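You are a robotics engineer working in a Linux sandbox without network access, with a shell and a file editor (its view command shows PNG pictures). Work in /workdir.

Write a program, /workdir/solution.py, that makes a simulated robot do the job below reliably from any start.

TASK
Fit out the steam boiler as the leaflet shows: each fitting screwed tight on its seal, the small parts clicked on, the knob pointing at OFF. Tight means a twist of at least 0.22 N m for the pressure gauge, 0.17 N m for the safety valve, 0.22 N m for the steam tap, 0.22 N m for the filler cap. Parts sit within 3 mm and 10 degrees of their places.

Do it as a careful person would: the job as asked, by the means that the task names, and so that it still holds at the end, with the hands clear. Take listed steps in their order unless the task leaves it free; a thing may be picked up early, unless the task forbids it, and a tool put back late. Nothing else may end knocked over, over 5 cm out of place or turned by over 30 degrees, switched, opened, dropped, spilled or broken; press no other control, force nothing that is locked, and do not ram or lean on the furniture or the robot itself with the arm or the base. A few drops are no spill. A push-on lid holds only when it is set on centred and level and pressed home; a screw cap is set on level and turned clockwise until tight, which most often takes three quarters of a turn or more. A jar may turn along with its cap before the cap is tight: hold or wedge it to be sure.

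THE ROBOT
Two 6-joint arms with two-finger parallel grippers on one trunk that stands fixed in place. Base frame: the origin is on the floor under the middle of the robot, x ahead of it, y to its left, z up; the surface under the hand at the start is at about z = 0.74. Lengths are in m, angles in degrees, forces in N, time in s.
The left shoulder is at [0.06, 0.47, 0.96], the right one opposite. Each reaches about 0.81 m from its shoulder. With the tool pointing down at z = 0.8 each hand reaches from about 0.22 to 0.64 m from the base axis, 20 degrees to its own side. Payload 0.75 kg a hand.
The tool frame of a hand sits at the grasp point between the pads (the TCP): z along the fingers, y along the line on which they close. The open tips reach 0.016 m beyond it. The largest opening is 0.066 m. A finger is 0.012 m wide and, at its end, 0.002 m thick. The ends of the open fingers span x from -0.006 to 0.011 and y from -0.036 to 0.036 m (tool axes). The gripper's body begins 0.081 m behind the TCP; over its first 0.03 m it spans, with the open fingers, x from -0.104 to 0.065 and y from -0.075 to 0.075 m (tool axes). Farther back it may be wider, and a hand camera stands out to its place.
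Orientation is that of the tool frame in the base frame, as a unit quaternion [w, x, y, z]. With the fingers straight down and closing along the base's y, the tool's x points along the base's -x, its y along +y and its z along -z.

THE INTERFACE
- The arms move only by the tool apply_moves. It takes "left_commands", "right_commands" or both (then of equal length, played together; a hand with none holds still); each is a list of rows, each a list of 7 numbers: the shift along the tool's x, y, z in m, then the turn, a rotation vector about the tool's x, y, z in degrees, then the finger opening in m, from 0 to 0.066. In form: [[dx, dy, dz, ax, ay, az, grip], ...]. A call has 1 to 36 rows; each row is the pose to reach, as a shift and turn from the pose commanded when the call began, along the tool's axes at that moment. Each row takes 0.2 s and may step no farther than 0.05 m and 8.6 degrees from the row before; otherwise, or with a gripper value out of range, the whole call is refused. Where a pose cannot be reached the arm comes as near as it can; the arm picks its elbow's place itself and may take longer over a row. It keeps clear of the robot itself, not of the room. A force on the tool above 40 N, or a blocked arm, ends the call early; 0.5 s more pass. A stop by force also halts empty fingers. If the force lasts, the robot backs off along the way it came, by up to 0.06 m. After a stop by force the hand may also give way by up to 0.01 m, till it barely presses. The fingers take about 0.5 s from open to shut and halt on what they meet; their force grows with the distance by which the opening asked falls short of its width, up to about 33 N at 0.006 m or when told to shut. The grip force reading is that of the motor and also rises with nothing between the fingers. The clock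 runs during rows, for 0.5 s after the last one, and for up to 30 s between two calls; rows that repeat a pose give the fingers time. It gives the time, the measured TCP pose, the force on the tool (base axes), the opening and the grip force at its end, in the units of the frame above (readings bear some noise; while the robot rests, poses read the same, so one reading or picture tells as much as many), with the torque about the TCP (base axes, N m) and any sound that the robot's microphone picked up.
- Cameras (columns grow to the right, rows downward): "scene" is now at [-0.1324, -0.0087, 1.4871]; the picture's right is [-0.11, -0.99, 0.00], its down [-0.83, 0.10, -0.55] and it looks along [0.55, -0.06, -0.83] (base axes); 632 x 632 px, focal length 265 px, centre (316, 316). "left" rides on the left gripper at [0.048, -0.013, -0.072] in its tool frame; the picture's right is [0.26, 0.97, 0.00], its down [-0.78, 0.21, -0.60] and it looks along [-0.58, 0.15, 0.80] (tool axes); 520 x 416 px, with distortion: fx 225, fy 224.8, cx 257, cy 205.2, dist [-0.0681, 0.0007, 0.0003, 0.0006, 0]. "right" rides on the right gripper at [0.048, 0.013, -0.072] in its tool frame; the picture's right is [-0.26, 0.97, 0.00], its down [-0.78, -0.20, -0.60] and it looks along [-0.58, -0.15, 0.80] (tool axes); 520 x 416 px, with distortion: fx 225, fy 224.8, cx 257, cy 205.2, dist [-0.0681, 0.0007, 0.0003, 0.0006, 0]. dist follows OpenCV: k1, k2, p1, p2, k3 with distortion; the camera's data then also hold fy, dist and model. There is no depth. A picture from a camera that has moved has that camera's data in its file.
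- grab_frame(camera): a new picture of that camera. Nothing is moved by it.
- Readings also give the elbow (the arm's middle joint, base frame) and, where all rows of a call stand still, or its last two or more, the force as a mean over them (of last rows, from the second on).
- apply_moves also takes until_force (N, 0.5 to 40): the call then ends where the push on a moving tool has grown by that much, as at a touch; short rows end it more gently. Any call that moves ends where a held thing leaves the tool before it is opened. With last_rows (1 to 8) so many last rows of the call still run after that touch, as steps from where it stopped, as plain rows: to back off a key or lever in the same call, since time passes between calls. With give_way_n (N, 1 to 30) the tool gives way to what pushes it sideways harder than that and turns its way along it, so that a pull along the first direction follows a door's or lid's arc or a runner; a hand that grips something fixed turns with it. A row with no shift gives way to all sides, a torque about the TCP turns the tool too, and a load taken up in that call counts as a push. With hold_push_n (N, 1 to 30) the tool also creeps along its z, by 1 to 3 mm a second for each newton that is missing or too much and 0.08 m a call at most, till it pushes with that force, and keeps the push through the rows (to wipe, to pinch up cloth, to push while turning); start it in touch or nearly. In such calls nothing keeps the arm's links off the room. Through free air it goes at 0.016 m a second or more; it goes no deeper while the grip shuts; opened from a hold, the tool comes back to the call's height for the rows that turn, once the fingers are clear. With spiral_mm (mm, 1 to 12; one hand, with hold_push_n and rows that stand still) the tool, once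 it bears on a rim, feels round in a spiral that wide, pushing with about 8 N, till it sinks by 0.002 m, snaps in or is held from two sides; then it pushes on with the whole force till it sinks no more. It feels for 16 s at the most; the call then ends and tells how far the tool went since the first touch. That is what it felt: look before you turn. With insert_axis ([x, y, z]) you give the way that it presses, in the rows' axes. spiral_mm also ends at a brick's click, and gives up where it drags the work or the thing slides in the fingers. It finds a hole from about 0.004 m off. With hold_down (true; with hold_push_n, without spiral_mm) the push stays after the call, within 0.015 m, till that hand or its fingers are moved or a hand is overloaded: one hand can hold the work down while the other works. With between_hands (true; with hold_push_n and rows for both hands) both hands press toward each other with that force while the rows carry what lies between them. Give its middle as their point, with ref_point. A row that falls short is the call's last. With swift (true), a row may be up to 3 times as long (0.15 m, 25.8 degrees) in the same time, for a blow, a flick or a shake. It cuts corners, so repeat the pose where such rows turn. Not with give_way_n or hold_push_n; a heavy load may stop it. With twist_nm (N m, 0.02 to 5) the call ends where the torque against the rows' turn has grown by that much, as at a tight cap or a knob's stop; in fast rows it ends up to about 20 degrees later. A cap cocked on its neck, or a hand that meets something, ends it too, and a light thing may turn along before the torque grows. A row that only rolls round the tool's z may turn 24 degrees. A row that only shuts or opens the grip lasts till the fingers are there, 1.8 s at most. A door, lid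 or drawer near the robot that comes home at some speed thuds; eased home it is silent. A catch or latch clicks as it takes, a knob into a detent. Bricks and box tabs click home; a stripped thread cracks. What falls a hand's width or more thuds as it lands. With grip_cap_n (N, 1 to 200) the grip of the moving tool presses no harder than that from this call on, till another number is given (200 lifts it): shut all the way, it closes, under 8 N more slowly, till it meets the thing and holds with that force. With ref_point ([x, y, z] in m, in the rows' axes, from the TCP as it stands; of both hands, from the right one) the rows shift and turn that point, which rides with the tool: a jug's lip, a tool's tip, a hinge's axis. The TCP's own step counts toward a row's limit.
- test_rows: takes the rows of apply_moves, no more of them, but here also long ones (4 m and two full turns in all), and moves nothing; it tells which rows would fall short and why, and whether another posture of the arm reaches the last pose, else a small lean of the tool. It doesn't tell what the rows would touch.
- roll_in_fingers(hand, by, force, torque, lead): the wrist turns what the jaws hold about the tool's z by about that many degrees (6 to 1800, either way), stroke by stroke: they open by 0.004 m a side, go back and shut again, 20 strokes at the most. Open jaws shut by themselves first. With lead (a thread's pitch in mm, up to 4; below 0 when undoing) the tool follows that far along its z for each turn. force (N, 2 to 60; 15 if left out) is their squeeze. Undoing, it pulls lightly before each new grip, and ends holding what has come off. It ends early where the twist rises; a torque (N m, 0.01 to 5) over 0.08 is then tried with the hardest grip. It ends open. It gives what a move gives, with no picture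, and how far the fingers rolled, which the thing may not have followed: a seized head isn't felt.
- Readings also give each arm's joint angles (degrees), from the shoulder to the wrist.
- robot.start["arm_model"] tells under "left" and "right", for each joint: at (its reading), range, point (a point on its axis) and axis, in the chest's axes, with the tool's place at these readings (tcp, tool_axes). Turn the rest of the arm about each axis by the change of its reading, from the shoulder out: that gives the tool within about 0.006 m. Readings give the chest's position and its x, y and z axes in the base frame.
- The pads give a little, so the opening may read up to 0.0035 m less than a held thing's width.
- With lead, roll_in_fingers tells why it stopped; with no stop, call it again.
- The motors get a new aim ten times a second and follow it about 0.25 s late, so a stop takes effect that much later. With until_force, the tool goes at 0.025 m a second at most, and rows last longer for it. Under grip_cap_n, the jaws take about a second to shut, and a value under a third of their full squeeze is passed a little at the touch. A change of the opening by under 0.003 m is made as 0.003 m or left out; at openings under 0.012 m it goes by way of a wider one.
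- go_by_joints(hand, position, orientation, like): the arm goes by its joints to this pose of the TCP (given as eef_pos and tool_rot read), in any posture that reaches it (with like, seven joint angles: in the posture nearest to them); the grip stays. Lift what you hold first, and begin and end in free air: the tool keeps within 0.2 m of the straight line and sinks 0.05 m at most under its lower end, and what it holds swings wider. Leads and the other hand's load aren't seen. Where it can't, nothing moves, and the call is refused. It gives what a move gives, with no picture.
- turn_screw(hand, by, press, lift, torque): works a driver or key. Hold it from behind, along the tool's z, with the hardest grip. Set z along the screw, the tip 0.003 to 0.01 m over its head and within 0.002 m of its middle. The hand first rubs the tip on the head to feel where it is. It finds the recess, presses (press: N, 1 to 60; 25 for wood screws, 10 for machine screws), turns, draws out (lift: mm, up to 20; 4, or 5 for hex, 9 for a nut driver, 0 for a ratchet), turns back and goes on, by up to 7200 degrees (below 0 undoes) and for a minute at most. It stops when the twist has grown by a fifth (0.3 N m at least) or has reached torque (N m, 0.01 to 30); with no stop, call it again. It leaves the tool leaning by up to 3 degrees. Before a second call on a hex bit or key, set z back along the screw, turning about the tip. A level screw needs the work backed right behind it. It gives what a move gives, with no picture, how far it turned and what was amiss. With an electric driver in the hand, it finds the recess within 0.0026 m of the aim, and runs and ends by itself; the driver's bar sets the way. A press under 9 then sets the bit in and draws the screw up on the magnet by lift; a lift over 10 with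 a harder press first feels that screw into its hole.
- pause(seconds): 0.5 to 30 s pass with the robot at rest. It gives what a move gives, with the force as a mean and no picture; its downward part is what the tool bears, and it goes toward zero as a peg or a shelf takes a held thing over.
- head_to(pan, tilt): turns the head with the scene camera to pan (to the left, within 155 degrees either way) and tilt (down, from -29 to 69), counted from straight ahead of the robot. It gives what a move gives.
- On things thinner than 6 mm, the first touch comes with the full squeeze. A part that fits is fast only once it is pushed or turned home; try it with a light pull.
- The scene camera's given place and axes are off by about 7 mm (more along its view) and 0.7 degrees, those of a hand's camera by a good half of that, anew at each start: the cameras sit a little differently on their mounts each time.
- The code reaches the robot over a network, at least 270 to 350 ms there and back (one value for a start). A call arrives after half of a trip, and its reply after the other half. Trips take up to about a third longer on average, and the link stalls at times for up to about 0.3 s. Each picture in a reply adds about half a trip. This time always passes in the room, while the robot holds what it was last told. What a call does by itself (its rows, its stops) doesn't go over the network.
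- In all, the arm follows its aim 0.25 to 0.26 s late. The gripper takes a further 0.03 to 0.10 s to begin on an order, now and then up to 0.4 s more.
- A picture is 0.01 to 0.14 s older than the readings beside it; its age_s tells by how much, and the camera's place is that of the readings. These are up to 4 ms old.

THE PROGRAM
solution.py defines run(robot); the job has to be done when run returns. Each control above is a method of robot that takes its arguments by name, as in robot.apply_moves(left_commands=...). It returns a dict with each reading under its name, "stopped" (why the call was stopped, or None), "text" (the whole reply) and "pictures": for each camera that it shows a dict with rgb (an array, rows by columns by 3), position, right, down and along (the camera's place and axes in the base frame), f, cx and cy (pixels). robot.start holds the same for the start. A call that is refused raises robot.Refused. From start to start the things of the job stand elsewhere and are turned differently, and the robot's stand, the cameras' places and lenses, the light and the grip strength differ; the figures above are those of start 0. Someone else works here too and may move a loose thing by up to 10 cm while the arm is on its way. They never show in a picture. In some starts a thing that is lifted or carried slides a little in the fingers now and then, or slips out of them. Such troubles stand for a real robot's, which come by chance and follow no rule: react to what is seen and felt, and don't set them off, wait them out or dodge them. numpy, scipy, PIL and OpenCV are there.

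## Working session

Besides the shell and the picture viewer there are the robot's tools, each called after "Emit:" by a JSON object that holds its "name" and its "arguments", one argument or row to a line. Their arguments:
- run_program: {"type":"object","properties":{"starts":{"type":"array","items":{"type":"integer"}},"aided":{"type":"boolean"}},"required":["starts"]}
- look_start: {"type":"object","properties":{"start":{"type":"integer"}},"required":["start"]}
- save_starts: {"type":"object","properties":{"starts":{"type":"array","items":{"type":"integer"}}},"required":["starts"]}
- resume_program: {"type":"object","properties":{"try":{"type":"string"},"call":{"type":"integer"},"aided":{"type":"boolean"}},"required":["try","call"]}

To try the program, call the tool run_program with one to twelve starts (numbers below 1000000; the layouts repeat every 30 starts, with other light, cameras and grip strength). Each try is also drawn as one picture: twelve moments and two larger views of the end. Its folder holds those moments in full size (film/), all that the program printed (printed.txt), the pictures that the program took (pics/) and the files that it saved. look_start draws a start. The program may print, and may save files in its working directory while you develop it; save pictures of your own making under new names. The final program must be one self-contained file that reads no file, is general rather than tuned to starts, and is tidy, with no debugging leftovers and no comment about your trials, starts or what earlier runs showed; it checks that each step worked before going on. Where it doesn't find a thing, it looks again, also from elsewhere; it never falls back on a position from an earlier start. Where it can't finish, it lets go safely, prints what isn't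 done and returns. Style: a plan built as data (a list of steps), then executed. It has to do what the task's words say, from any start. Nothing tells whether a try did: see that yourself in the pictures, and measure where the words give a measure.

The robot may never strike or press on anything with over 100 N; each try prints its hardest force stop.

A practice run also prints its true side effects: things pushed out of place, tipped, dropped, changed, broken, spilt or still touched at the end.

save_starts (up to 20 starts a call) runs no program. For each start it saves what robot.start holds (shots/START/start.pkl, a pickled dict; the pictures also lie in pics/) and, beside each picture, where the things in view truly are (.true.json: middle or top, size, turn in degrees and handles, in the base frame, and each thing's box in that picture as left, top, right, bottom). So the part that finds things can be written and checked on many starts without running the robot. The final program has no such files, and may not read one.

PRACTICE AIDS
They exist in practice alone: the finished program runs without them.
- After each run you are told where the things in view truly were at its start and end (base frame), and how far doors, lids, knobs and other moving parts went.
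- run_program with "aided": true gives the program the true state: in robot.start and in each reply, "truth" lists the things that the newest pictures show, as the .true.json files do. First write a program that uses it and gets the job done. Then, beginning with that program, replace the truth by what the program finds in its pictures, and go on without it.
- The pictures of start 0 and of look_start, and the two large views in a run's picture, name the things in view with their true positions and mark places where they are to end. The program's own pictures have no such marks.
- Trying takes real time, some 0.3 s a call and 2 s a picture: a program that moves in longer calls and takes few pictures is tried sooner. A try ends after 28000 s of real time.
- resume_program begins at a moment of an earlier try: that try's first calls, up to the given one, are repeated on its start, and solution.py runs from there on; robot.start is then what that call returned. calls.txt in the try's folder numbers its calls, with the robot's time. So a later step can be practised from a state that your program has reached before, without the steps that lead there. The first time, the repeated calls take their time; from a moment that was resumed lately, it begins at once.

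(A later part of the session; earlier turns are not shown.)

```bash
cd /workdir; cat src/g_world.py src/h_moves.py
```

```text
# ---------------------------------------------------------------------------- what is known of the scene

# The unknowns of the calibration, with their usual sizes: for each arm its joint offsets, its camera's
# mount and its footing; then the height and tilt of the robot's stand, and the boiler's shift and turn.
ARM_DOUBT = [1.0, 0.6, 0.6, 3.0, 2.0, 3.5] + [3.5 * MM] * 3 + [0.35] * 3 + [1.5 * MM] * 3 + [0.15] * 2
DOUBT = np.diag(ARM_DOUBT * 2 + [2 * MM, 0.3, 0.3, 0.012, 0.012, 1.2]) ** 2
OWN = {'left': slice(0, 17), 'right': slice(17, 34)}
CELL = 0.004
FAINT, LIKELY, SURE = 0.26, 0.38, 0.72
GRID = np.stack(np.meshgrid(np.arange(0.235, 0.83, CELL), np.arange(-0.66, 0.66, CELL), indexing='ij'), -1)


def from_above(side, point, tilt=0.0, azimuth=0.0, roll=0.0):
    """A tool pose pointing down at a point, leaning outward from the shoulder or by an azimuth from that."""
    outward = heading(np.asarray(point) - SHOULDER[side])
    return shift(*np.moveaxis(point, -1, 0)) @ rot('z', outward + azimuth) @ rot('y', 180 - tilt) @ rot('z', roll)


def on_peg(thing, T, tilt=25):
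    return thing.is_ring and tilt_of(T) < tilt and abs(T[2, 3] - TABLE - PEG_SEAT - MM) < 0.006


def leaning(ring):
    """The pose, from its seat, of a ring that leans on its peg with the far edge on the board."""
    return shift(0, -0.008, 0) @ rot('x', np.degrees(np.arcsin(min(0.0127 / ring.radius, 0.92))))


class World:
    """The arms' true joint angles, the boiler's place and the things' places, all worked out from pictures."""

    def __init__(self, robot):
        self.robot = robot
        self.arms = {}
        self.arms.update({side: Arm(robot, side, self.arms) for side in SIDES})
        self.things = make_things()
        self.rng = np.random.default_rng(0)
        self.errors, self.doubt = np.zeros(len(DOUBT)), DOUBT
        self.first_views, self.last_views = {}, {}
        self.boiler_guess = self.leaflet = None
        self.dragged = np.zeros(3)  # how far prying has shifted the seal board

    # The calibration

    def mount(self, side, errors):
        return nudge(nominal_mount(side), errors[..., OWN[side]][..., 6:12])

    def stand(self, side, errors):
        zero = 0 * errors[..., :1]
        footing = nudge(np.eye(4), np.concatenate([errors[..., OWN[side]][..., 12:], zero], -1), SHOULDER[side])
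        whole = np.concatenate([zero, zero, errors[..., 34:37], zero], -1)
        return nudge(np.eye(4), whole, np.array([0.45, 0, TABLE])) @ footing

    def camera(self, view, errors=None):
        errors = self.errors if errors is None else errors
        tool = forward(view.side, view.read + errors[..., OWN[view.side]][..., :6])
        return self.stand(view.side, errors) @ tool @ self.mount(view.side, errors)

    def boiler_at(self, errors):
        return shift(errors[..., 37], errors[..., 38]) @ self.boiler_guess @ rot('z', errors[..., 39])

    @property
    def boiler(self):
        return self.boiler_at(self.errors)

    def adopt(self, errors, doubt):
        self.errors, self.doubt = errors, doubt
        for side, arm in self.arms.items():
            arm.offset, arm.mount, arm.stand = errors[OWN[side]][:6], self.mount(side, errors), self.stand(side, errors)

    def calibrate(self, targets, search_with=(), least=0.25):
        """Updates the calibration from (view, shape, place, others), if the pictures bear the fit out."""
        targets = [(view, shape, lambda x, place=place: place(self.errors + x), others)
                   for view, shape, place, others in targets]
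        start, reaches = None, (3, 2, 2)
        if search_with:
            backdrops = [Backdrop(view, others) for view, _, _, others in targets]
            seeds = self.rng.multivariate_normal(0 * self.errors, 0.6 * self.doubt, 500)
            start, _ = search(lambda x: np.mean([backdrop.overlap(shape, target[2](x)) for backdrop, target, shapes
                                                 in zip(backdrops, targets, search_with) for shape in shapes], 0),
                              0.3 * self.doubt, seeds, rounds=10)
            reaches = (9, 7, 5, 4, 3, 2, 2)
        x, doubt, outlines = fit(targets, self.doubt, start, reaches)
        trusted = bool(agreement(outlines) > least and sum(outline.support for outline in outlines) > 40)
        if trusted:
            self.adopt(self.errors + x, doubt)
        return trusted

    def finger_targets(self, view):
        return [(view, finger, lambda errors, s=s: inverse(self.mount(view.side, errors)) @ shift(y=s * view.width / 2),
                 self.hand_bodies(view)[2:]) for finger, s in zip(FINGER, (1, -1))]

    def boiler_target(self, view):
        others = [body for body in self.bodies(view) if body[0] is not BOILER]
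        return view, BOILER, lambda errors: inverse(self.camera(view, errors)) @ self.boiler_at(errors), others

    def calibrate_mount(self, view):
        """Fits the camera's mount to the open fingers in its picture."""
        self.first_views[view.side] = view
        self.calibrate(self.finger_targets(view), [[finger] for finger in FINGER])

    def calibrate_on_boiler(self, view, searching=False):
        view.shows_boiler = self.calibrate([self.boiler_target(view)], [[BOILER, BOILER_MARKS]] * searching)
        return view.shows_boiler

    def calibrate_afresh(self, views):
        """Solves for the whole calibration from all these views at once."""
        targets = [self.boiler_target(view) for view in views if view.shows_boiler]
        targets += [target for view in views for target in self.finger_targets(view)]
        errors, doubt, _ = fit(targets, DOUBT, self.errors, (4, 3, 2, 2))
        self.adopt(errors, doubt)

    def find_fixtures(self, picture):
        """A first place for the boiler, and the leaflet's, from a picture of the head camera."""
        view = View(picture)
        back = inverse(pose(picture['position'], np.array([picture['right'], picture['down'], picture['along']]).T))
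        backdrop = Backdrop(view, [])

        def place(x, height):
            return shift(x[..., 0], x[..., 1], height + x[..., 2]) @ rot('z', x[..., 3])

        def locate(shapes, xs, ys, height, turn_doubt):
            seeds = np.array([(x, y, 0, 0) for x in xs for y in ys])
            doubt = np.diag([0.008, 0.008, 0.005, turn_doubt]) ** 2
            x, score = search(lambda x: np.mean([backdrop.overlap(shape, back @ place(x, height))
                                                 for shape in shapes], 0), doubt, seeds)
            x += fit([(view, shapes[0], lambda dx: back @ place(x + dx, height), [])], doubt)[0]
            return place(x * [1, 1, 0, 1], height), score

        across = np.arange(-0.2, 0.21, 0.012)
        boiler, score = locate([BOILER, BOILER_MARKS], np.arange(0.36, 0.61, 0.012), across, TABLE + BOILER_HEIGHT, 1)
        self.boiler_guess = pose(boiler[:3, 3])
        self.leaflet = locate([LEAFLET], np.arange(0.64, 0.79, 0.02), across[::2], TABLE, 4)[0]
        return score > 0.25

    # What stands where

    def placed(self, without=()):
        held = [arm.held for arm in self.arms.values()]
        return [thing for thing in self.things.values()
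                if thing.T is not None and thing not in without and thing not in held]

    def bulks(self, without=()):
        bulks = ROOM_BULKS + [LEAFLET_BULK.moved(self.leaflet)] + [bulk.moved(self.boiler) for bulk in BOILER_BULKS]
        return bulks + [bulk.moved(thing.T) for thing in self.placed(without) for bulk in thing.bulks]

    def hand_bodies(self, view, without=()):
        back = inverse(self.arms[view.side].mount)
        load = [] if view.held is None or view.held in without else [(view.held.shape, back @ view.in_hand)]
        return [(shape, back @ shift(y=s * view.width / 2)) for pair in (FINGER, KNUCKLE)
                for shape, s in zip(pair, (1, -1))] + load

    def bodies(self, view, without=()):
        """All known bodies in the frame of a view's camera."""
        back = inverse(self.camera(view))
        standing = [(shape, self.boiler) for shape in (BOILER, BOILER_FOOT, OFF_TABLE)] + [(LEAFLET, self.leaflet)]
        standing += [(thing.shape, thing.T) for thing in self.placed(without)]
        return self.hand_bodies(view, without) + [(shape, back @ T) for shape, T in standing]

    def floor(self, xy):
        """The height of what a thing would rest on at these places."""
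        supports = [bulk.moved(self.boiler) for bulk in BOILER_BULKS]
        supports += [bulk.moved(thing.T) for thing in self.placed() if thing.colour == WOOD for bulk in thing.bulks]
        height = np.full(xy.shape[:-1], TABLE)
        for bulk in supports:
            inside = bulk.distance(np.concatenate([xy, np.full(height.shape + (1,), bulk.T[2, 3])], -1)) < 0
            height = np.maximum(height, inside * (bulk.T[2, 3] + bulk.half[2]))
        return height

    # Looking

    def look(self, arm):
        view = View(self.robot.grab_frame(camera=arm.side)['pictures'][arm.side])
        view.side, view.read, view.width = arm.side, arm.read, arm.width
        view.held, view.in_hand, view.window = arm.held, arm.in_hand, None
        self.last_views[arm.side] = view
        return view

    def sharpness(self, view, camera, points, distance):
        """From 0 to 1, how well a view from that pose would show each point, past the open or loaded fingers."""
        view = self.first_views[view.side] if view.held is None else view
        if view.window is None:
            clear = np.isinf(Backdrop(view, self.hand_bodies(view)).distance)
            view.window = cv2.erode(clear.astype(np.uint8), np.ones((7, 7) if view.held is None else (3, 3))) > 0
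        local = apply(inverse(camera), points)
        pixels, far = view.project(local), norm(local, axis=1)
        shows = view.contains(pixels, 20) & (local[:, 2] > 0.6 * far) & view.window[view.cells(pixels, 4)]
        rays = unit(points - camera[:3, 3])
        for solid, T in ((BOILER_BOX, self.boiler), (LEAFLET.solids[0], self.leaflet)):
            shows &= solid.hit(apply(inverse(T), camera[:3, 3]), rays @ T[:3, :3]) > far
        return shows * np.minimum(1, (distance / far) ** 2) * ramp(-rays[:, 2], 0.2, 0.65)

    def coverage(self, views, points, distance):
        return sum(self.sharpness(view, self.camera(view), points, distance) for view in views)

    def balls(self, arm):
        balls = hand_balls(max(arm.grip, arm.width))
        return balls if arm.held is None else np.vstack([balls, arm.held.surface(arm.in_hand) + [0, 0, 0, 0.002]])

    def vantage(self, arm, points, worth, distance, bulks, unlike=()):
        """How much of what is worth seeing a hand's camera can show, and from which joint angles;
        postures like those of the given views count less."""
        count, uniform = 2000, self.rng.uniform
        back = uniform(0.7, 1.25, count) * distance - 0.075
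        tools = from_above(arm.side, points[self.rng.choice(len(points), count, p=worth / worth.sum())],
                           uniform(0, 55, count), uniform(-130, 130, count), uniform(-180, 180, count)) \
            @ shift(uniform(-0.05, 0.4, count) * back - 0.01, 0, -back)
        q = arm.joints_for(tools)
        usable = np.flatnonzero((slack(q) > 2) & (q[:, 2] > 48) & (tools[:, 1, 3] * SIGN[arm.side] > -0.15))[:250]
        if len(usable):
            usable = usable[clearance(tools[usable], self.balls(arm), bulks) > 0.022][:110]
        like = (self.first_views if arm.held is None else self.last_views)[arm.side]
        gains = np.array([worth @ self.sharpness(like, tools[i] @ arm.mount, points, distance) for i in usable])
        gains /= 1 + np.abs(q[usable] - arm.q).max(1) / 700
        for view in unlike:
            gains *= ramp(norm((q[usable] - view.read) * [2, 1.5, 1.5, 1, 1, 0.7], axis=1), 10, 130)
        return (gains.max(), q[usable[gains.argmax()]]) if len(gains) else (0.0, None)

    # Finding things

    def refine(self, thing, T, views, doubt, shape=None, reaches=(6, 5, 4, 3, 2, 2)):
        """The pose near T at which the thing's outline lies on the pictures' edges, and how well it does."""
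        shape, centre = shape or thing.shape, thing.middle
        scenes = [(view, inverse(self.camera(view)), self.bodies(view, [thing])) for view in views]
        x, _, outlines = fit([(view, shape, lambda x, back=back: back @ vary(T, centre, x), others)
                              for view, back, others in scenes], np.diag(doubt) ** 2, reaches=reaches)
        return vary(T, centre, x), outlines

    def best_spin(self, thing, T, views, shape):
        """T turned about its axis to where a spout, a mark or a corner shows."""
        spins = T @ rot('z', np.arange(0, thing.period or 1, 90 if thing.colour == WOOD else 15))
        lowest = np.array([thing.lowest(spin) for spin in spins])
        spins = spins[lowest > lowest.max() - 0.003]
        scenes = [(view, inverse(self.camera(view)), self.bodies(view, [thing])) for view in views]
        return T if len(spins) == 1 else max(spins, key=lambda spin: sum(
            Outline(view, shape, back @ spin, others, 3).support for view, back, others in scenes))

    def floors(self, xy, radius):
        """The heights of the ground at a place and all round it."""
        return self.floor(xy + radius * np.vstack([(0, 0), rot('z', AZIMUTHS)[:, :2, 0]]))

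    def peg_seats(self, thing):
        board = self.things['seal board']
        return [board.T @ PEG_SEATS[thing.name]] if thing.is_ring and board.T is not None else []

    def uneven(self, thing, T):
        return thing.colour != WOOD and not on_peg(thing, T, 8) \
            and np.ptp(self.floors(apply(T, thing.middle)[:2], thing.shape.radius)) > 0.003

    def rest_doubt(self, thing, T, spread, swing):
        """How far a resting thing may be from T, in the order of vary(); on level ground its tilt is known."""
        uneven, lying = self.uneven(thing, T), abs(T[2, 2]) < 0.8
        tipping = 8 if thing.is_ring and (uneven or tilt_of(T) > 8) else 4 if uneven else 2 if lying else 0.3
        return np.array([spread, spread, (4 if uneven else 2) * MM, tipping, tipping, swing if lying else 0.1, 10])

    def grounded(self, thing, T, rest):
        """T on the peg that it is close to, at the height of a resting pose if the ground is even, or else over it."""
        if on_peg(thing, T, 8):
            return next((seat for seat in self.peg_seats(thing) if norm(gap(seat, T)[:3]) < 0.01), T)
        if self.uneven(thing, T):
            foot = min(apply(T, thing.shape.corners), key=lambda corner: corner[2])
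            return above(T, max(0, self.floors(foot[:2], 0.006).min() - foot[2]))
        return above(T, apply(rest, thing.middle)[2] - apply(T, thing.middle)[2])

    def sightings(self, thing, colour, backdrops):
        """The places where most views show a patch of one of the thing's colours."""
        height = apply(thing.resting(thing.tilts[0], 0, 0, 0), thing.patch(colour))[2]
        points = np.dstack([GRID, self.floor(GRID) + height])
        seen = weight = 0
        for backdrop in backdrops:
            local = apply(inverse(self.camera(backdrop.view)), points)
            shows, likeness = backdrop.evidence(local, colour)
            shows = shows / (norm(local, axis=-1) ** 2 + 0.05) * 0.1
            seen, weight = seen + shows * likeness, weight + shows
        size = 0.4 * thing.shape.radius / CELL
        near, wide = (cv2.GaussianBlur(seen / (weight + 0.15), (0, 0), size * k) for k in (1, 2.5))
        response = near - 0.7 * wide
        peaks = (response == cv2.dilate(response, np.ones((2 * int(2 * size) + 3,) * 2))) & (response > 0.06)
        return GRID[peaks][np.argsort(-response[peaks])[:4]]

    def try_at(self, thing, T, backdrops, pivot=None, part=None):
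        """The merit of the best pose for the thing resting about as at T, turned anyhow round a pivot, and that pose."""
        shape, tilt = thing.whole, tilt_of(T)
        probes = apply(T, shape.centre) + 0.6 * shape.radius * np.vstack([np.eye(3), -np.eye(3)[:2]])
        shown = [self.coverage([backdrop.view], probes, 0.1).mean() for backdrop in backdrops]
        backdrops = [backdrops[i] for i in np.argsort(shown)[::-1][:3] if shown[i] > 0.15 * max(shown)]
        if not backdrops:
            return 0.0, None
        views, lying = [backdrop.view for backdrop in backdrops], 20 < tilt < 160
        pivot = thing.middle if pivot is None else pivot
        backs = [inverse(self.camera(view)) for view in views]

        def overlap(poses):
            return np.mean([backdrop.overlap(part or shape, back @ poses) for backdrop, back in zip(backdrops, backs)], 0)

        yaws, spins = range(0, 360 if lying else 1, 20), range(0, thing.period or 1, 90 if lying else 15)
        seeds = np.array([(0, 0, 0, 0, 0, yaw, spin) for yaw in yaws for spin in spins], float)
        doubt = self.rest_doubt(thing, T, 0.002 + 0.12 * shape.radius, 12)
        x, score = search(lambda x: overlap(vary(T, pivot, x)), np.diag(doubt) ** 2, seeds)
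        best = (0.0, None)
        for flip in (0, 180)[:1 + lying]:
            if score > 0.1 and best[0] < SURE:
                found, _ = self.refine(thing, vary(T, pivot, x + flip * np.eye(7)[5]), views, doubt, shape, (6, 4))
                found = self.best_spin(thing, found, views, shape)
                found, outlines = self.refine(thing, found, views, doubt, shape, (4, 3, 2))
                merit = agreement(outlines) + 0.3 * overlap(found[None])[0] - thing.habit * (abs(tilt - thing.tilts[0]) > 20)
                best = max(best, (merit, self.grounded(thing, found, T)), key=lambda claim: claim[0])
        return best

    def claim(self, thing, backdrops):
        """The merit of the thing's likeliest pose in these views, and that pose."""
        pegs, best = self.peg_seats(thing), (0.0, None)
        starts = [(T, thing.middle) for T in pegs + thing.haunts + [above(T, 3 * MM) @ rot('y', 21) for T in pegs]]
        starts += [(T @ leaning(thing), inverse(leaning(thing))[:3, 3]) for T in pegs]
        for colour, part in thing.clues.items():
            places, patch = self.sightings(thing, colour, backdrops), thing.patch(colour)
            for tilt in thing.tilts:
                beside = apply(thing.resting(tilt, 0, 0, 0), patch)[:2]
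                starts += [(thing.resting(tilt, *xy - beside, self.floor(xy)), patch, part) for xy in places]
            starts += [(thing.resting(lean, *xy, floor), patch) for xy in places if thing.is_ring
                       for floor in np.unique(self.floors(xy, thing.radius))[:2] for lean in (28, 55, 85)]
        for T, *how in starts:
            if best[0] < SURE:
                best = max(best, self.try_at(thing, T, backdrops, *how), key=lambda found: found[0])
        return best

    def identify(self, views):
        """Places the things that are not yet placed: the wooden ones in turn, then whichever shows best."""
        missing = [thing for thing in self.things.values() if thing.T is None]
        for group in [[t] for t in missing if t.colour == WOOD] + [[t for t in missing if t.colour != WOOD]]:
            claims = {}
            while group:
                if len(claims) < len(group):
                    backdrops = [Backdrop(view, self.bodies(view)) for view in views]
                    claims.update({thing: self.claim(thing, backdrops) for thing in group if thing not in claims})
                winner = max(group, key=lambda thing: claims[thing][0])
                if claims[winner][0] < LIKELY:
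                    break
                winner.T = claims.pop(winner)[1]
                group.remove(winner)
                claims = {thing: (merit, T) for thing, (merit, T) in claims.items() if T is None or norm(
                    apply(T, thing.middle) - winner.centre) > 0.7 * (thing.shape.radius + winner.shape.radius)}

    def follow_board(self, views):
        """Follows the seal board, which shifts at a touch, and the rings that still sit on its pegs."""
        board, riders = self.things['seal board'], [thing for thing in self.placed() if on_peg(thing, thing.T, 8)]
        if board.T is None or self.coverage(views, board.centre[None], 0.2)[0] < 0.5:
            return
        riders = [ring for ring in riders if norm(gap(ring.T, self.peg_seats(ring)[0])[:3]) < 0.015]
        for ring in riders:
            ring.T = None
        board.whole = laden(board, riders)
        merit, T = self.try_at(board, board.T, [Backdrop(view, self.bodies(view, [board])) for view in views])
        if merit > LIKELY and abs(gap(T, board.T)[5]) < 40:
            board.T = T
        for ring in riders:
            ring.T = self.peg_seats(ring)[0]

    def review(self, views):
        """Places anew whatever these views show not to be where it was, and what is missing."""
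        self.follow_board(views)
        gone = {}
        for thing in self.placed():
            if not thing.fitted and self.coverage(views, thing.centre[None], 0.2)[0] > 0.9:
                backdrops = [Backdrop(view, self.bodies(view, [thing])) for view in views]
                if self.try_at(thing, thing.T, backdrops)[0] < LIKELY:
                    gone[thing], thing.T = thing.T, None
        self.identify(views)
        for thing, T in gone.items():
            thing.T = T if thing.T is None else thing.T


# ---------------------------------------------------------------------------- getting about and looking round

TABLE_CLUTTER = slab((230, 900), (-700, 700), (740, 815))
BOILER_CLUTTER = slab((-90, 100), (-148, 148), (0, 45))
SURVEY_POINTS = GRID[::7, ::7].reshape(-1, 2)


class Mover(World):
    """Moves one arm at a time, while the other waits aside."""

    def rest_posture(self, side):
        return solve(side, from_above(side, [0.30, 0.42 * SIGN[side], 1.06]))

    def go(self, arm, q, bulks=None):
        """Takes an arm to these joint angles by a free way."""
        for other in self.arms.values():
            if other is not arm and np.abs(other.q - self.rest_posture(other.side))[:3].max() > 12:
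                self.travel(other, self.rest_posture(other.side), bulks)
        self.travel(arm, q, bulks)

    def travel(self, arm, q, bulks):
        bulks = self.bulks() if bulks is None else bulks
        if not arm.in_step:
            arm.jump(arm.q)
        for margin in (0.028, 0.015, 0.006):
            path = route(arm, arm.q, q, self.balls(arm), bulks, margin)
            if path is not None:
                break
        else:
            raise Trouble(f'no free way for the {arm.side} arm')
        arm.insist(arm.follow(path[1:], pace=0.9 if margin > 0.02 and not arm.cradling else 0.5))

    def sweep(self, arm, points, worth, views, distance, most, bulks):
        """Takes pictures of those points that the views so far show least, while that pays."""
        arm.grip = WIDE if arm.held is None else arm.grip
        for _ in range(most if worth.any() else 0):
            wanted = worth * 0.3 ** self.coverage(views, points, distance)
            gain, q = self.vantage(arm, points, wanted, distance, bulks)
            if gain < 0.02 * worth.sum():
                return
            self.go(arm, q, bulks)
            views.append(self.look(arm))
            self.calibrate_on_boiler(views[-1])

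    def field(self, side):
        """Points just over the table and the boiler, and how far each is this arm's to look at."""
        points = np.c_[SURVEY_POINTS, self.floor(SURVEY_POINTS) + 0.015]
        open_ = (norm(points - SHOULDER[side], axis=1) < 0.8) & (LEAFLET_BULK.moved(self.leaflet).distance(points) > 0.02)
        return points, open_ * ramp(points[:, 1] * SIGN[side], -0.08, 0.02) * ramp(np.abs(points[:, 1]), 0.7, 0.55)

    def survey(self):
        """Calibrates both arms on the boiler and finds what lies on the table."""
        self.adopt(np.zeros(len(DOUBT)), DOUBT)
        views = [self.look(arm) for arm in self.arms.values()]
        for view in views:
            self.calibrate_mount(view)
        for side, arm in self.arms.items():
            arm.jump(self.rest_posture(side))
        if not self.find_fixtures(self.robot.grab_frame(camera='scene')['pictures']['scene']):
            raise Trouble('the boiler is not in sight')
        for view in views:
            self.calibrate_on_boiler(view, searching=True)
        for side, arm in self.arms.items():
            own = [view for view in views if view.side == side and view.shows_boiler]
            for distance in (0.3, 0.24, 0.22, 0.2, 0.2, 0.24, 0.24):
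                if len(own) < 5:
                    marks, bulks = apply(self.boiler, BOILER_MARKS.centres), self.bulks() + [TABLE_CLUTTER]
                    self.go(arm, self.vantage(arm, marks + 0.005 * UP, np.ones(len(marks)), distance, bulks, own)[1], bulks)
                    views.append(self.look(arm))
                    own += [views[-1]] * self.calibrate_on_boiler(views[-1], searching=len(own) < 4)
            if len(own) < 4:
                raise Trouble(f'the {side} camera cannot make out the boiler')
            points, worth = self.field(side)
            self.sweep(arm, points, worth * (points[:, 2] < 0.8), views, 0.3, 7, bulks)
        self.calibrate_afresh(views)
        self.identify(views)
        for arm in list(self.arms.values())[::-1] * 2:
            if any(thing.T is None for thing in self.things.values()):
                points, worth = self.field(arm.side)
                self.sweep(arm, points, worth * (points[:, 2] < 0.8), views, 0.2, 4, self.bulks() + [TABLE_CLUTTER])
                self.identify(views)

    def find(self, thing, places, views=()):
        """Looks for a thing in the given views, then in new ones: round the places where it may be, and farther and
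        farther off."""
        bulks, views = self.bulks() + [TABLE_CLUTTER, BOILER_CLUTTER.moved(self.boiler)], list(views)
        thing.T = None
        if views:
            self.identify(views)
        arms = sorted(self.arms.values(), key=lambda arm: norm(places[-1] - SHOULDER[arm.side]))
        for radius, distance, most in ((0.06, 0.19, 3), (0.15, 0.22, 3), (0.3, 0.26, 4), (2, 0.26, 7), (2, 0.2, 8)):
            for arm in arms:
                if thing.T is not None:
                    return
                points, worth = self.field(arm.side)
                off, count = norm(points[:, None, :2] - np.array(places)[:, :2], axis=2).min(1), len(views)
                self.sweep(arm, points, worth * (off < radius), views, distance, most, bulks)
                if len(views) > count:
                    self.review(views)
        if thing.T is None:
            raise Hopeless(f'the {thing.name} is nowhere to be seen')
```

```bash
cd /workdir; cat src/i_grasps.py
```

```text
# ---------------------------------------------------------------------------- choosing how to take a thing

HOVER = 0.04
DESCENT = list(shift(z=np.array([0, 0.015, HOVER])))
REGRASP_COST = 2.0
TAKEABLE = 4.0
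SHOVE = 0.035
PRYING = 0.036
ATTITUDES = np.array([(tilt, azimuth, roll) for tilt in range(0, 66, 8) for roll in range(0, 360, 20)
                      for azimuth in range(-60, 61, 15 if tilt else 360)], float).T
Grasp = namedtuple('Grasp', 'arm hold tool point index')
Pusher = namedtuple('Pusher', 'arm width end load')
Shove = namedtuple('Shove', 'cost pusher tool way', defaults=[None] * 3)


def awkwardness(arm, tools, width, bulks, moves=DESCENT):
    """The cost of each tool pose, with these moves from it; infinite where there is no reach or no room."""
    cost = (angle_between(tools[:, :3, 2], -UP) / 60) ** 2
    cost[cost > 1.4] = np.inf
    spare, room = np.full(len(tools), 99.0), np.full(len(tools), 1.0)
    q = arm.joints_for(tools)
    cost += ramp(q[:, 2], 70, 40) ** 2 + ramp(q[:, 4], 35, 15) ** 2
    for move in moves:
        open_ = np.isfinite(cost)
        spare[open_] = np.minimum(spare[open_], slack(arm.joints_for(move @ tools[open_])))
        cost[spare < 0] = np.inf
    for move in moves:
        open_ = np.isfinite(cost)
        if open_.any():
            room[open_] = np.minimum(room[open_], clearance(move @ tools[open_], hand_balls(width), bulks))
        cost[room < 1.5 * MM] = np.inf
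    return cost + ramp(spare, 16, 0) ** 2 + 2 * ramp(room, 9 * MM, 0) ** 2


def pusher(arm, rake=None, in_hand=None):
    """A hand's shut fingertips, or the top end of a part that it holds by the foot."""
    if rake is None:
        return Pusher(arm, 0, TIP - 4 * MM * UP, hand_balls(0)[:12])
    return Pusher(arm, rake.holds[-1].width, apply(in_hand, (rake.height - 3 * MM) * UP), rake.surface(in_hand))


class Planner(Mover):
    """Chooses the arm, the grasp, and any shove or stop on the table by which a thing gets to its place."""

    def grasp_costs(self, holds, T, bulks, play=0.005, dropping=False):
        """The cost of each grasp on a thing at pose T, by arm, hold, lean and azimuth."""
        costs = np.full((2, len(holds), len(LEANS), len(AZIMUTHS)), np.inf, np.float32)
        for i, arm in enumerate(self.arms.values()):
            for j, hold in enumerate(holds):
                tools = (T @ hold.drops if dropping else T) @ hold.tools[hold.fits.any(1)]
                costs[i, j, hold.fits.any(1)] = awkwardness(arm, tools.reshape(-1, 4, 4), hold.opening(play),
                                                            bulks).reshape(tools.shape[:2]) + 0.3 * j * (not hold.aside)
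                costs[i, j] += 0.8 * hold.loose * ramp(np.abs(LEANS[:, None]), 30, 50)
        return costs

    def grasp_at(self, holds, index):
        side, kind, lean, azimuth = index
        hold = holds[kind]
        return Grasp(self.arms[SIDES[side]], hold, hold.tools[lean, azimuth], hold.points[lean], tuple(index))

    def best_grasp(self, hold, T, bulks, across):
        """The easiest grasp without play; its fingers close square to a level direction, if one is given."""
        costs = self.grasp_costs([hold], T, bulks, 0) + 5 * ((T @ hold.tools)[..., :3, 1] @ across) ** 2
        if np.isinf(costs.min()):
            raise Trouble('there is no room for a hand')
        return self.grasp_at([hold], np.unravel_index(costs.argmin(), costs.shape))

    def by_spin(self, thing, T, spins, bulks, dropping=False):
        """The poses that T gives at these steps of spin, and what each grasp costs there."""
        costs = self.grasp_costs(thing.holds, T, bulks, 0.004, dropping)
        return [(T @ rot('z', AZIMUTHS[k]), np.roll(costs, -k, -1)) for k in spins]

    def free_spots(self, thing, bulks):
        """Free places on the table: one between the arms and one in front of each."""
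        points = np.c_[GRID[8::3, ::3].reshape(-1, 2), np.full(GRID[8::3, ::3].size // 2, TABLE + 0.01)]
        inland = -TABLE_TOP.moved(self.boiler).distance(points) - 0.015
        room = np.min([inland] + [bulk.distance(points) for bulk in bulks], 0) - thing.shape.radius
        crowding = np.where(room > 0.006, 0.08 * ramp(room, 0.05, 0), np.inf)
        far = [norm(points - SHOULDER[side], axis=1) for side in SIDES]
        wishes = [np.maximum(*far)] + [norm(points[:, :2] - (0.42, 0.33 * SIGN[side]), axis=1) / 3 for side in SIDES]
        return [points[np.argmin(wish + crowding), :2] for wish in wishes]

    def stops(self, thing, bulks, dropping, tilts=None):
        """The poses in which the thing could be set down on its way, with the grasps' costs."""
        found = []
        for x, y in self.free_spots(thing, bulks):
            for tilt in tilts or thing.tilts:
                T = thing.resting(tilt, 0, 0, TABLE)
                spins = [k for k, spin in enumerate(AZIMUTHS) if thing.lowest(T @ rot('z', spin)) > TABLE - 2 * MM]
                for yaw in [0] if tilt == 0 else range(0, 360 * (tilt < 160), 30):
                    found += self.by_spin(thing, shift(x, y) @ rot('z', yaw) @ T, spins, bulks, dropping)
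        return found

    def taking_costs(self, thing, T, bulks):
        """The costs of the grasps that fit. A rising hand strays along its reach, so rings are best pinched across it;
        a tilted one is best taken at its top."""
        costs = np.where([hold.fits for hold in thing.holds], self.grasp_costs(thing.holds, T, bulks), np.inf)
        for j, hold in enumerate(thing.holds):
            for i, side in enumerate(SIDES * hold.loose):
                costs[i, j] += ((T @ hold.tools)[..., :3, 1] @ unit(T[:3, 3] - SHOULDER[side])) ** 2 \
                    + 20 * ramp(tilt_of(T), 22, 40)
            if hold.aside:
                heights = apply(T @ rot('z', AZIMUTHS), (0, hold.aside * MM, 0))[:, 2]
                costs[:, j] += np.inf if on_peg(thing, T) else 2.5 * ramp(heights.max() - heights, 0, 6 * MM)
        return costs

    def plan_transfer(self, thing, goals, bulks):
        """The first carry of the cheapest way to one of the goals: its cost, the grasp, the pose to set the
        thing at, and whether that is a goal."""
        taking = self.taking_costs(thing, thing.T, bulks)
        own = np.where([[hold.fits for hold in thing.holds]] * 2, 0, np.inf).astype(np.float32)
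        for side, kind, lean, _ in thing.failed:
            own[side, kind, max(lean - 1, 0):lean + 2] += 1.2
        places, onward = goals, 2 * np.array([cost for _, cost in goals]) + own
        if (taking + onward).min() > REGRASP_COST + 1:
            stops = self.stops(thing, bulks, False)
            places, retaking = goals + stops, np.array([cost for _, cost in stops]) + own
            setting = np.array([cost for _, cost in self.stops(thing, bulks, True)]) + own \
                if thing.is_ring else retaking
            for _ in range(2):
                rest = (retaking + onward.min(0)).min((1, 2, 3, 4), keepdims=True)
                onward = np.vstack([onward[:len(goals)], setting + rest + REGRASP_COST])
        total = taking + onward
        place, *index = np.unravel_index(total.argmin(), total.shape)
        return total.min(), self.grasp_at(thing.holds, index), places[place][0], place < len(goals)

    def plan_pry(self, ring, bulks):
        """The arm, its fingertip, and the tool poses that take this tip under the ring's edge, up and across the peg,
        in a level frame whose y points to that edge."""
        frames, options = shift(*ring.T[:2, 3], TABLE + PEG_SEAT) @ rot('z', AZIMUTHS), []
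        after = [min(self.taking_costs(ring, T, bulks).min(), 9) for T in frames @ leaning(ring)]
        path = shift(0, ring.radius + np.array([4, -3.5, -10, -18]) * MM, np.array([-4.5, -4.5, 10, 11]) * MM)
        for arm in self.arms.values():
            for s in (1, -1):
                tip = TIP + [0, s * PRYING / 2, 0]
                tools = path @ rot('x', 135) @ rot('z', 90 + 90 * s) @ pose(-tip)
                costs = np.maximum(*(awkwardness(arm, frames @ tools[i], PRYING, bulks) for i in (0, -1))) \
                    + after + frames[:, :3, 1] @ (10 * ring.T[:3, 2] - 2500 * norm(self.dragged) * self.dragged)
                options.append((costs.min(), arm, tip, tools, frames[costs.argmin()]))
        cost, *best = min(options, key=lambda option: option[0])
        if np.isinf(cost):
            raise Trouble(f'no hand can get under the {ring.name}')
        return best

    def escapes(self, thing, bulks):
        """The straight ways along which a thing could slide to where it can be taken: cost, direction and length."""
        points, edge, found = thing.surface(above(thing.T, 3 * MM))[:, :3], TABLE_TOP.moved(self.boiler), []
        least = min(0, *(bulk.distance(points).min() for bulk in bulks)) - MM
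        for way in rot('z', AZIMUTHS)[:, :3, 0]:
            for length in np.arange(0.02, 0.2, 0.02):
                swept = points + way * np.array([length, length - 0.01])[:, None, None]
                if min(bulk.distance(swept).min() for bulk in bulks) < least or edge.distance(swept).max() > -0.015:
                    break
                cost = self.taking_costs(thing, pose(way * length) @ thing.T, bulks).min()
                if cost < TAKEABLE - 0.4:
                    found.append((length / SHOVE + cost / 2, way, length))
                    break
        return sorted(found, key=lambda escape: escape[0])

    def shove_at(self, pusher, thing, T, way, bulks, bound=np.inf):
        """The easiest shove along a way for a thing at pose T: low down and with room to spare, if that can be."""
        own, heights = [bulk.moved(T) for bulk in thing.bulks], thing.surface(T)[:, 2]
        moves, balls = np.array(DESCENT + [pose(way * SHOVE)]), np.vstack([pusher.load, hand_balls(pusher.width)])
        best = Shove(bound)
        for rise in np.arange(0, max(np.ptp(heights) - 0.014, MM), 0.005):
            line = np.r_[apply(T, thing.shape.centre)[:2], heights.min() + 0.011 + rise] - np.outer(range(80), way * MM)
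            room = np.min([bulk.distance(line + lift * UP) for bulk in own for lift in (0, 0.01, 0.02)], 0)
            for standoff, handicap in ((0.018, 70 * rise), (0.012, 70 * rise + 0.5)):
                if handicap > best.cost or room[0] > -MM:
                    break
                tools = from_above(pusher.arm.side, line[np.argmax(room > standoff)], *ATTITUDES) @ pose(-pusher.end)
                costs = awkwardness(pusher.arm, tools, pusher.width, bulks, moves) + handicap
                for i in np.argsort(costs)[:min(60, np.sum(costs < best.cost))]:
                    path = moves @ tools[i]
                    if min(clearance(path[:-1], balls, own).min(), clearance(path, pusher.load, bulks).min()) > 2 * MM:
                        best = Shove(costs[i], pusher, tools[i], way)
                        break
        return best if best.pusher else Shove(np.inf)

    def plan_shove(self, pusher, thing, escapes, bulks):
        """The first shove along the cheapest escape that this pusher can see through."""
        best = Shove(np.inf)
        for cost, way, length in escapes:
            first = self.shove_at(pusher, thing, thing.T, way, bulks, 2 * (best.cost - cost))
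            last = pose(way * (length - 0.025)) @ thing.T
            if first.pusher and (length < 0.05 or self.shove_at(pusher, thing, last, way, bulks).pusher):
                best = first._replace(cost=cost + first.cost / 2)
        return best

    def rake_costs(self, rake, thing, escapes, bulks):
        """For each grasp on the rake, the cost of shoving the thing clear with it."""
        hold, costs = rake.holds[-1], np.full((2, len(rake.holds), len(LEANS), len(AZIMUTHS)), np.inf, np.float32)
        for i, arm in enumerate(self.arms.values()):
            for lean in np.flatnonzero(hold.fits.any(1)):
                costs[i, -1, lean] = self.plan_shove(pusher(arm, rake, inverse(hold.tools[lean, 0])), thing, escapes, bulks).cost
        return costs - min(costs.min(), 99)
```

```bash
cd /workdir; cat src/j_hands.py src/l_plan.py src/m_run.py
```

```text
# ---------------------------------------------------------------------------- taking and setting down


def unspun(T, like):
    """T turned about its own axis to be as near as it can to another pose."""
    return T @ rot('z', heading(T[:3, :3].T @ like[:3, 0]))


def on_boiler(site, height):
    """The pose, in the boiler's frame, of an upright thing on a site with its lower end that high (mm)."""
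    return shift(*np.array([*SITES[site], height]) * MM)


class Handler(Planner):
    """Takes things, carries them and sets them down, looking before and after."""

    def set_grip(self, arm, width, force=200):
        arm.grip = width
        arm.command([arm.aim], wait=1, grip_cap_n=force)

    def shut(self, arm, thing, hold, force):
        self.set_grip(arm, 0, force)
        if abs(arm.width + 0.0015 - hold.width) > 0.0045 or arm.width < 0.002:
            raise Trouble(f'the fingers missed the {thing.name}')

    def slide(self, arm, T, pace=0.3):
        arm.insist(arm.slide(T, pace=pace))

    def rise(self, arm, height=HOVER, pace=0.3):
        self.slide(arm, arm.tool_at(lifted(arm, arm.q, height)), pace)

    def hover(self, arm, T, opening):
        """Brings an empty hand to just above a tool pose."""
        arm.grip = arm.spread = opening
        self.go(arm, arm.joints_for(above(T, HOVER)))

    def merit(self, thing, T, view, outlines, shape=None):
        """How well a fit is borne out by edges and colours."""
        backdrop, T = Backdrop(view, self.bodies(view, [thing])), inverse(self.camera(view)) @ T
        return agreement(outlines) + 0.3 * backdrop.overlap(shape or thing.shape, T[None])[0]

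    def refit(self, thing, T, views, doubt):
        """Fits a thing that is close to T, whichever way its spout or its mark points."""
        T, outlines = self.refine(thing, T, views, doubt, reaches=(8, 6, 4, 3, 2, 2))
        if thing.period == 360:
            return self.refine(thing, self.best_spin(thing, T, views, thing.shape), views, doubt, reaches=(4, 2))
        return T, outlines

    def confirm(self, thing, views):
        """Refits a resting thing to close views of it."""
        doubt = self.rest_doubt(thing, thing.T, 0.003, 4) * [1, 1, 1, 1.5, 1.5, 1, 1]
        T, outlines = self.refit(thing, thing.T, views, doubt)
        merit = self.merit(thing, T, views[-1], outlines)
        if merit < 0.5:
            wider = self.try_at(thing, thing.T, [Backdrop(view, self.bodies(view, [thing])) for view in views])
            merit, T = wider if wider[0] > merit + 0.05 else (merit, T)
        if merit < FAINT:
            raise Trouble(f'the {thing.name} is not where it was')
        thing.T = T

    def take(self, thing, grasp):
        arm, hold, planned, views = grasp.arm, grasp.hold, thing.T, []
        self.hover(arm, planned @ grasp.tool, hold.opening(0.007))
        for height in (0.016, 0.008):
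            views.append(self.look(arm))
            self.confirm(thing, views)
            target = (unspun(thing.T, planned) if hold.any_spin else thing.T) @ grasp.tool
            if norm(gap(target, planned @ grasp.tool)[3:]) > 35:
                raise Trouble(f'the {thing.name} lies otherwise than it seemed')
            self.slide(arm, above(target, height), 0.1)
        arm.home_in(target, grasp.point, (0.6 if hold.loose else 0.8) * MM)
        if hold.loose:
            self.set_grip(arm, hold.width + 0.004)
            self.set_grip(arm, hold.width)
        else:
            self.shut(arm, thing, hold, thing.squeeze)
        in_hand = inverse(arm.tool) @ (thing.T if thing.period else unspun(thing.T, planned))
        off_centre = apply(in_hand @ grasp.tool, grasp.point)[1]
        arm.held, arm.grasp, arm.in_hand = thing, grasp, shift(y=-off_centre) @ in_hand
        if thing.is_ring:
            arm.ease_up(7 * MM, grasp.point)
        self.rise(arm, pace=0.12)
        view = self.look(arm)
        try:
            self.check_hand(arm, view)
        except Trouble:
            self.confirm(thing, [view])
            arm.held = None
            raise Trouble(f'the {thing.name} has stayed where it was') from None

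    def check_hand(self, arm, view):
        """Measures how the held thing sits between the fingers, searching farther where it may have slid or swung."""
        thing, grasp, guess, back = arm.held, arm.grasp, arm.in_hand, inverse(arm.mount)
        pivot, others = apply(grasp.tool, grasp.point), self.bodies(view, [thing])
        doubt = np.diag([2 * MM, 0.5 * MM, 2 * MM, 6 if grasp.hold.aside else 1.5, 5, 1.5, 4]) ** 2
        shapes, backdrop = [thing.shape], Backdrop(view, others)
        if arm.cradling:
            most = 2 * thing.radius - arm.width
            shapes = [thing.shape.squashed(guess[1, :3], max(0, most - less * MM)) for less in (0, 1.2, 2.4, 3.6)]

        def place(x):
            return back @ vary(guess, pivot, x)

        def judged(shape, start, spread):
            x, _, outlines = fit([(view, shape, place, others)], spread, start, (9, 7, 5, 3, 2, 2))
            return self.merit(thing, arm.tool @ vary(guess, pivot, x), view, outlines, shape), tuple(x)

        merit, x = max(judged(shape, None, doubt) for shape in shapes)
        if merit < (SURE if thing.is_ring else LIKELY):
            start = search(lambda x: backdrop.overlap(thing.shape, place(x)), 4 * doubt)[0]
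            wider = max(judged(shape, start, 4 * doubt) for shape in shapes)
            merit, x = wider if wider[0] > merit + 0.08 else (merit, x)
        if merit < (0.5 if arm.cradling else 0.15):
            raise Trouble(f'the {thing.name} is not seen in the hand')
        T = vary(guess, pivot, np.array(x))
        arm.in_hand = view.in_hand = T if thing.period else unspun(T, inverse(grasp.tool))

    def let_go(self, arm):
        thing = arm.held
        thing.T, arm.held = arm.tool @ arm.in_hand, None
        self.set_grip(arm, arm.grasp.hold.opening(0.004), thing.squeeze)
        self.rise(arm)

    def landing(self, arm, place):
        """The tool pose that sets the held thing at a place, as nearly so as leaves the hand room and reach."""
        thing, planned, bulks = arm.held, place @ arm.grasp.tool, self.bulks()
        slip, pivot = gap(place @ inverse(arm.in_hand), planned), apply(planned, arm.grasp.point)
        for share in (0,) if arm.grasp.hold.roll else (1, 0.6, 0.3, 0):
            T = nudge(planned, slip * share * [0, 0, 0, 1, 1, 1], pivot)
            T = pose(apply(place, thing.middle) - apply(T @ arm.in_hand, thing.middle)) @ T
            tips = apply(T, hand_balls(arm.width)[:6, :3] * np.array([[[1, 1, 1]], [[1, -1, 1]]]))[..., 2].min()
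            T = above(T, TABLE - min(thing.lowest(T @ arm.in_hand) + 0.5 * MM, tips))
            if clearance(T, hand_balls(arm.width + 0.008), bulks)[0] > MM and slack(arm.joints_for(T)) > 2:
                break
        return T

    def set_down(self, arm, place, looking=True):
        """Sets the held thing on the table."""
        thing, drop = arm.held, place @ arm.grasp.hold.drops[arm.grasp.index[3]]
        self.go(arm, arm.joints_for(above(self.landing(arm, drop), HOVER)))
        if looking:
            self.check_hand(arm, self.look(arm))
        target = self.landing(arm, drop)
        try:
            self.slide(arm, above(target, 0.01), 0.15)
            arm.sink(target, apply(arm.in_hand, thing.middle))
        except Trouble:
            if arm.held.lowest(arm.tool @ arm.in_hand) > TABLE + 0.025:
                raise
            arm.relax()
        self.let_go(arm)
        thing.T = pose((thing.centre - apply(drop, thing.middle)) * [1, 1, 0]) @ place
        if looking:
            self.confirm(thing, [self.look(arm)])

    def bring(self, thing, goals):
        """Gets a thing into a hand that suits one of the goals, which are poses with the costs of the grasps there;
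        returns that arm and that pose."""
        self.dislodge(thing)
        for _ in range(5):
            cost, grasp, place, final = self.plan_transfer(thing, goals, self.bulks([thing]))
            if np.isinf(cost):
                raise Trouble(f'no hand can bring the {thing.name} to its place')
            thing.trying = [grasp.index]
            self.take(thing, grasp)
            if final:
                return grasp.arm, place
            self.set_down(grasp.arm, place)
        raise Trouble(f'the {thing.name} does not come to lie well')

    def move_aside(self, thing):
        self.dislodge(thing)
        self.set_down(*self.bring(thing, self.stops(thing, self.bulks(), True, thing.tilts[:1])))

    def takeable(self, thing):
        return thing.T is not None and not thing.fitted \
            and self.taking_costs(thing, thing.T, self.bulks([thing])).min() < TAKEABLE

    def shove(self, thing, shove):
        arm, planned, end = shove.pusher.arm, thing.centre, shove.pusher.end
        arm.grip = 0
        self.go(arm, arm.joints_for(above(shove.tool, HOVER)))
        view = self.look(arm)
        if arm.held is not None:
            self.check_hand(arm, view)
            end = pusher(arm, arm.held, arm.in_hand).end
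        with suppress(Trouble):  # the pusher may hide the thing
            self.confirm(thing, [view])
        start = pose((thing.centre - planned) * [1, 1, 0]) @ shove.tool @ pose(shove.pusher.end - end)
        self.slide(arm, above(start, 0.015), 0.1)
        arm.sink(start, end)
        self.slide(arm, pose(shove.way * SHOVE) @ start, 0.05)
        self.slide(arm, pose(shove.way * (SHOVE - 0.01) + UP * HOVER) @ start, 0.15)
        self.find(thing, [thing.centre + shove.way * (SHOVE - 0.01)], [self.look(arm)])

    def pry(self, ring):
        """Lifts one side of a ring over the top of its peg with one fingertip, and tips it off."""
        arm, tip, tools, frame = self.plan_pry(ring, self.bulks([ring]))
        self.hover(arm, frame @ tools[0], PRYING)
        views, board = [], self.things['seal board']
        for height in (0.02, 0.012):
            views.append(self.look(arm))
            self.confirm(ring, views)
            frame[:3, 3] = *ring.T[:2, 3], np.clip(ring.T[2, 3] - TABLE - PEG_SEAT, -MM, MM) + TABLE + PEG_SEAT
            self.slide(arm, above(frame @ tools[0], height), 0.1)
        for tool in tools[:2]:
            arm.home_in(frame @ tool, tip, 1.2 * MM)
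        arm.ease_up(6 * MM, tip)
        for tool in tools[2:]:
            self.slide(arm, frame @ tool, 0.04)
        self.rise(arm, pace=0.1)
        before = board.centre
        self.find(ring, [ring.centre])
        self.dragged += board.centre - before

    def dislodge(self, thing):
        """Shoves a thing that no hand can take till one can: with the fingertips, or else with a long part as a rake.
        Parts that are in the way of that are moved aside. A ring is pried off its peg."""
        shoves, moved = 0, [thing]
        for _ in range(4):
            if on_peg(thing, thing.T) and not self.takeable(thing):
                self.pry(thing)
        while not self.takeable(thing):
            bulks, shoves = self.bulks([thing]), shoves + 1
            escapes = self.escapes(thing, bulks)
            shove = min((self.plan_shove(pusher(arm, arm.held, arm.in_hand), thing, escapes, bulks)
                         for arm in self.arms.values()), key=lambda shove: shove.cost)
            if shove.pusher and shoves < 16:
                self.shove(thing, shove)
            elif self.taking_costs(thing, thing.T, bulks).min() < np.inf:
                break
            elif shoves >= 16 or not self.get_help(thing, escapes, moved):
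                raise Trouble(f'no hand can get at the {thing.name}')
        if shoves:
            self.clear_hands()

    def get_help(self, thing, escapes, moved):
        """Takes a rake with which the thing can be shoved, or else moves one more of its neighbours aside."""
        self.clear_hands()
        for rake in (self.things[name] for name in RAKES):
            if self.takeable(rake):
                goals = [(rake.T, self.rake_costs(rake, thing, escapes, self.bulks([thing, rake])))]
                if self.plan_transfer(rake, goals, self.bulks([rake]))[0] < np.inf:
                    return self.bring(rake, goals)
        for other in sorted(self.placed(moved), key=lambda other: norm(other.centre - thing.centre)):
            if norm(other.centre - thing.centre) < 0.2 and other.holds and not on_peg(other, other.T) and self.takeable(other):
                moved.append(other)
                self.move_aside(other)
                return True
        return False

    def clear_hands(self):
        """Gets the hands empty and up in free air; returns the places where what they held may be."""
        places = []
        for arm in self.arms.values():
            thing, low = arm.held, arm.tool[2, 3] < 0.98
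            if low or thing is not None:
                arm.relax()
            if thing is not None:
                places.append(apply(arm.tool @ arm.in_hand, thing.middle))
                arm.held = thing if arm.width > 0.002 else None
            if arm.held is None and arm.grip < arm.spread:
                self.set_grip(arm, arm.spread)
            if low and not arm.slide(arm.tool_at(lifted(arm, arm.q, HOVER)), pace=0.12):
                arm.relax()
                arm.held = None
                self.set_grip(arm, arm.spread)
                self.rise(arm, pace=0.12)
            if arm.held is not None:
                cost, place = min(((costs[arm.grasp.index], T) for T, costs in self.stops(thing, self.bulks(), True)),
                                  key=lambda stop: stop[0])
                self.set_down(arm, place if np.isfinite(cost) else thing.T, looking=False)
                places.append(thing.centre)
            if arm.tool[2, 3] < 0.96:
                self.travel(arm, lifted(arm, arm.q, 0.08), None)
        return places

    def boiler_seen(self, view, site):
        """The boiler's pose as this one view shows it, which holds for small moves of that arm."""
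        guess, back, centre = self.boiler, inverse(self.camera(view)), np.r_[SITES[site], 0] * MM
        doubt, others = np.diag([1.5 * MM] * 3 + [0.5] * 3 + [0.01]) ** 2, self.boiler_target(view)[3]

        def place(x):
            return back @ vary(guess, centre, x)

        x = fit([(view, BOILER_MARKS, place, others + [(BOILER_CASE, back @ guess)])], doubt, reaches=(7, 5, 3, 2))[0]
        return vary(guess, centre, fit([(view, BOILER, place, others)], doubt, x, (2, 2))[0])

    def sight(self, arm, site, rest):
        """Looks at the held thing and the boiler; returns the tool pose that puts the thing at a pose on a site."""
        view = self.look(arm)
        self.check_hand(arm, view)
        target = self.boiler_seen(view, site) @ rest @ inverse(arm.in_hand)
        if clearance(target, hand_balls(arm.width), self.bulks())[0] < -3 * MM or slack(arm.joints_for(target)) < -6:
            raise Trouble(f'the {arm.held.name} sits badly in the hand')
        return target

    def line_up(self, arm, site, rest, entry):
        """Brings the held thing over a site, its lower end just above the entry; returns the tool pose at which
        it would rest there in a pose given in the boiler's frame."""
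        clear = entry - arm.held.lowest(rest)
        self.go(arm, arm.joints_for(above(self.boiler @ rest @ inverse(arm.in_hand), clear + 0.03)))
        for tries in range(4):
            for height, across in ((14, 3), (4, 1.5), (3, 0.45)):
                target = self.sight(arm, site, rest)
                arm.home_in(above(target, clear + height * MM), arm.in_hand[:3, 3], across * MM)
            if norm(arm.error(target, arm.in_hand[:3, 3])[:2]) < (0.7 + 0.3 * tries) * MM:
                return target
            self.rise(arm, 0.022)
        raise Trouble(f'the {arm.held.name} does not come into line')

    def inspect(self, arm, thing, site):
        """Looks for a thing at each height at which it may be on its site; returns its pose from that site."""
        view = self.look(arm)
        seen = self.boiler_seen(view, site) @ inverse(self.boiler)
        doubt, best = np.array([0.8 * MM, 0.8 * MM, 2.5 * MM, 4, 4, 0.1, 8]), (0.0, None)
        for start in sorted(thing.haunts, key=lambda T: abs(T[2, 3] - thing.T[2, 3])):
            if best[0] < SURE or thing.is_ring:
                T, outlines = self.refit(thing, seen @ unspun(start, thing.T), [view], doubt)
                best = max(best, (self.merit(thing, T, view, outlines), T), key=lambda found: found[0])
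        merit, T = best
        if merit < FAINT:
            raise Trouble(f'the {thing.name} is not seen on its site')
        thing.T = inverse(seen) @ T
        return inverse(self.boiler @ on_boiler(site, 0)) @ thing.T


# ---------------------------------------------------------------------------- the job

# Heights are in mm over the boiler's top, for a part's lower end: where it enters its site, where it comes to
# rest by its own weight, and where it sits when it is home. The twist, in N m, makes a fitting tight; the spins
# are the steps of AZIMUTHS by which a part may be turned on its site.
Step = namedtuple('Step', 'action part site entry rest seat twist spins', defaults=[0, range(len(AZIMUTHS))])
FITTING = [
    Step(Fitter.lay_seal, 'black seal', 'WATER', 30.8, 30.0, 4.6),
    Step(Fitter.lay_seal, 'green seal', 'STEAM', 22.8, 22.0, 4.6),
    Step(Fitter.lay_seal, 'red seal', 'SAFETY', 22.8, 21.5, 4.6),
    Step(Fitter.lay_seal, 'blue seal', 'GAUGE', 22.8, 21.5, 4.6),
    Step(Fitter.drop_in, 'strainer', 'WATER', 30.8, 8.8, 8.8),
    Step(Fitter.screw_on, 'filler cap', 'WATER', 30.8, 14.6, 8.6, twist=0.22),
    Step(Fitter.screw_on, 'safety valve', 'SAFETY', 22.8, 13.1, 8.6, twist=0.17),
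    Step(Fitter.screw_on, 'steam tap', 'STEAM', 22.8, 13.1, 8.6, twist=0.22, spins=[*range(2, 7), *range(14, 19)]),
    Step(Fitter.screw_on, 'pressure gauge', 'GAUGE', 22.8, 13.1, 8.6, twist=0.22),
    Step(Fitter.click_on, 'red handwheel', 'STEAM', 66.1, 56.5, 55.0),
    Step(Fitter.click_on, 'green lens', 'green post', 8.6, 2.5, 0.0),
    Step(Fitter.click_on, 'red lens', 'red post', 8.6, 2.5, 0.0),
    Step(Fitter.click_on, 'blue stopper', 'OUTLET', 20.0, 5.0, 2.9),
    Step(Fitter.click_and_point, 'heat knob', 'knob pin', 11.8, 2.5, 0.0, spins=[0]),
]
PLAN = [step._replace(action=Fitter.lay_ready) for step in FITTING[6:] + FITTING[4:6]] + FITTING


def attempt(action):
    for _ in range(3):
        try:
            action()
            return True
        except Trouble as trouble:
            print(f'{action.__name__}: {trouble}')
    return False


def run(robot):
    fitter = Fitter(robot)
    if attempt(fitter.survey):
        for step in PLAN:
            if not fitter.carry_out(step) and step in FITTING:
                break
        attempt(fitter.withdraw)
    missing = [step.part for step in FITTING if not fitter.things[step.part].fitted]
    print('Not fitted: ' + ', '.join(missing) if missing else 'The boiler is fitted out.')
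```

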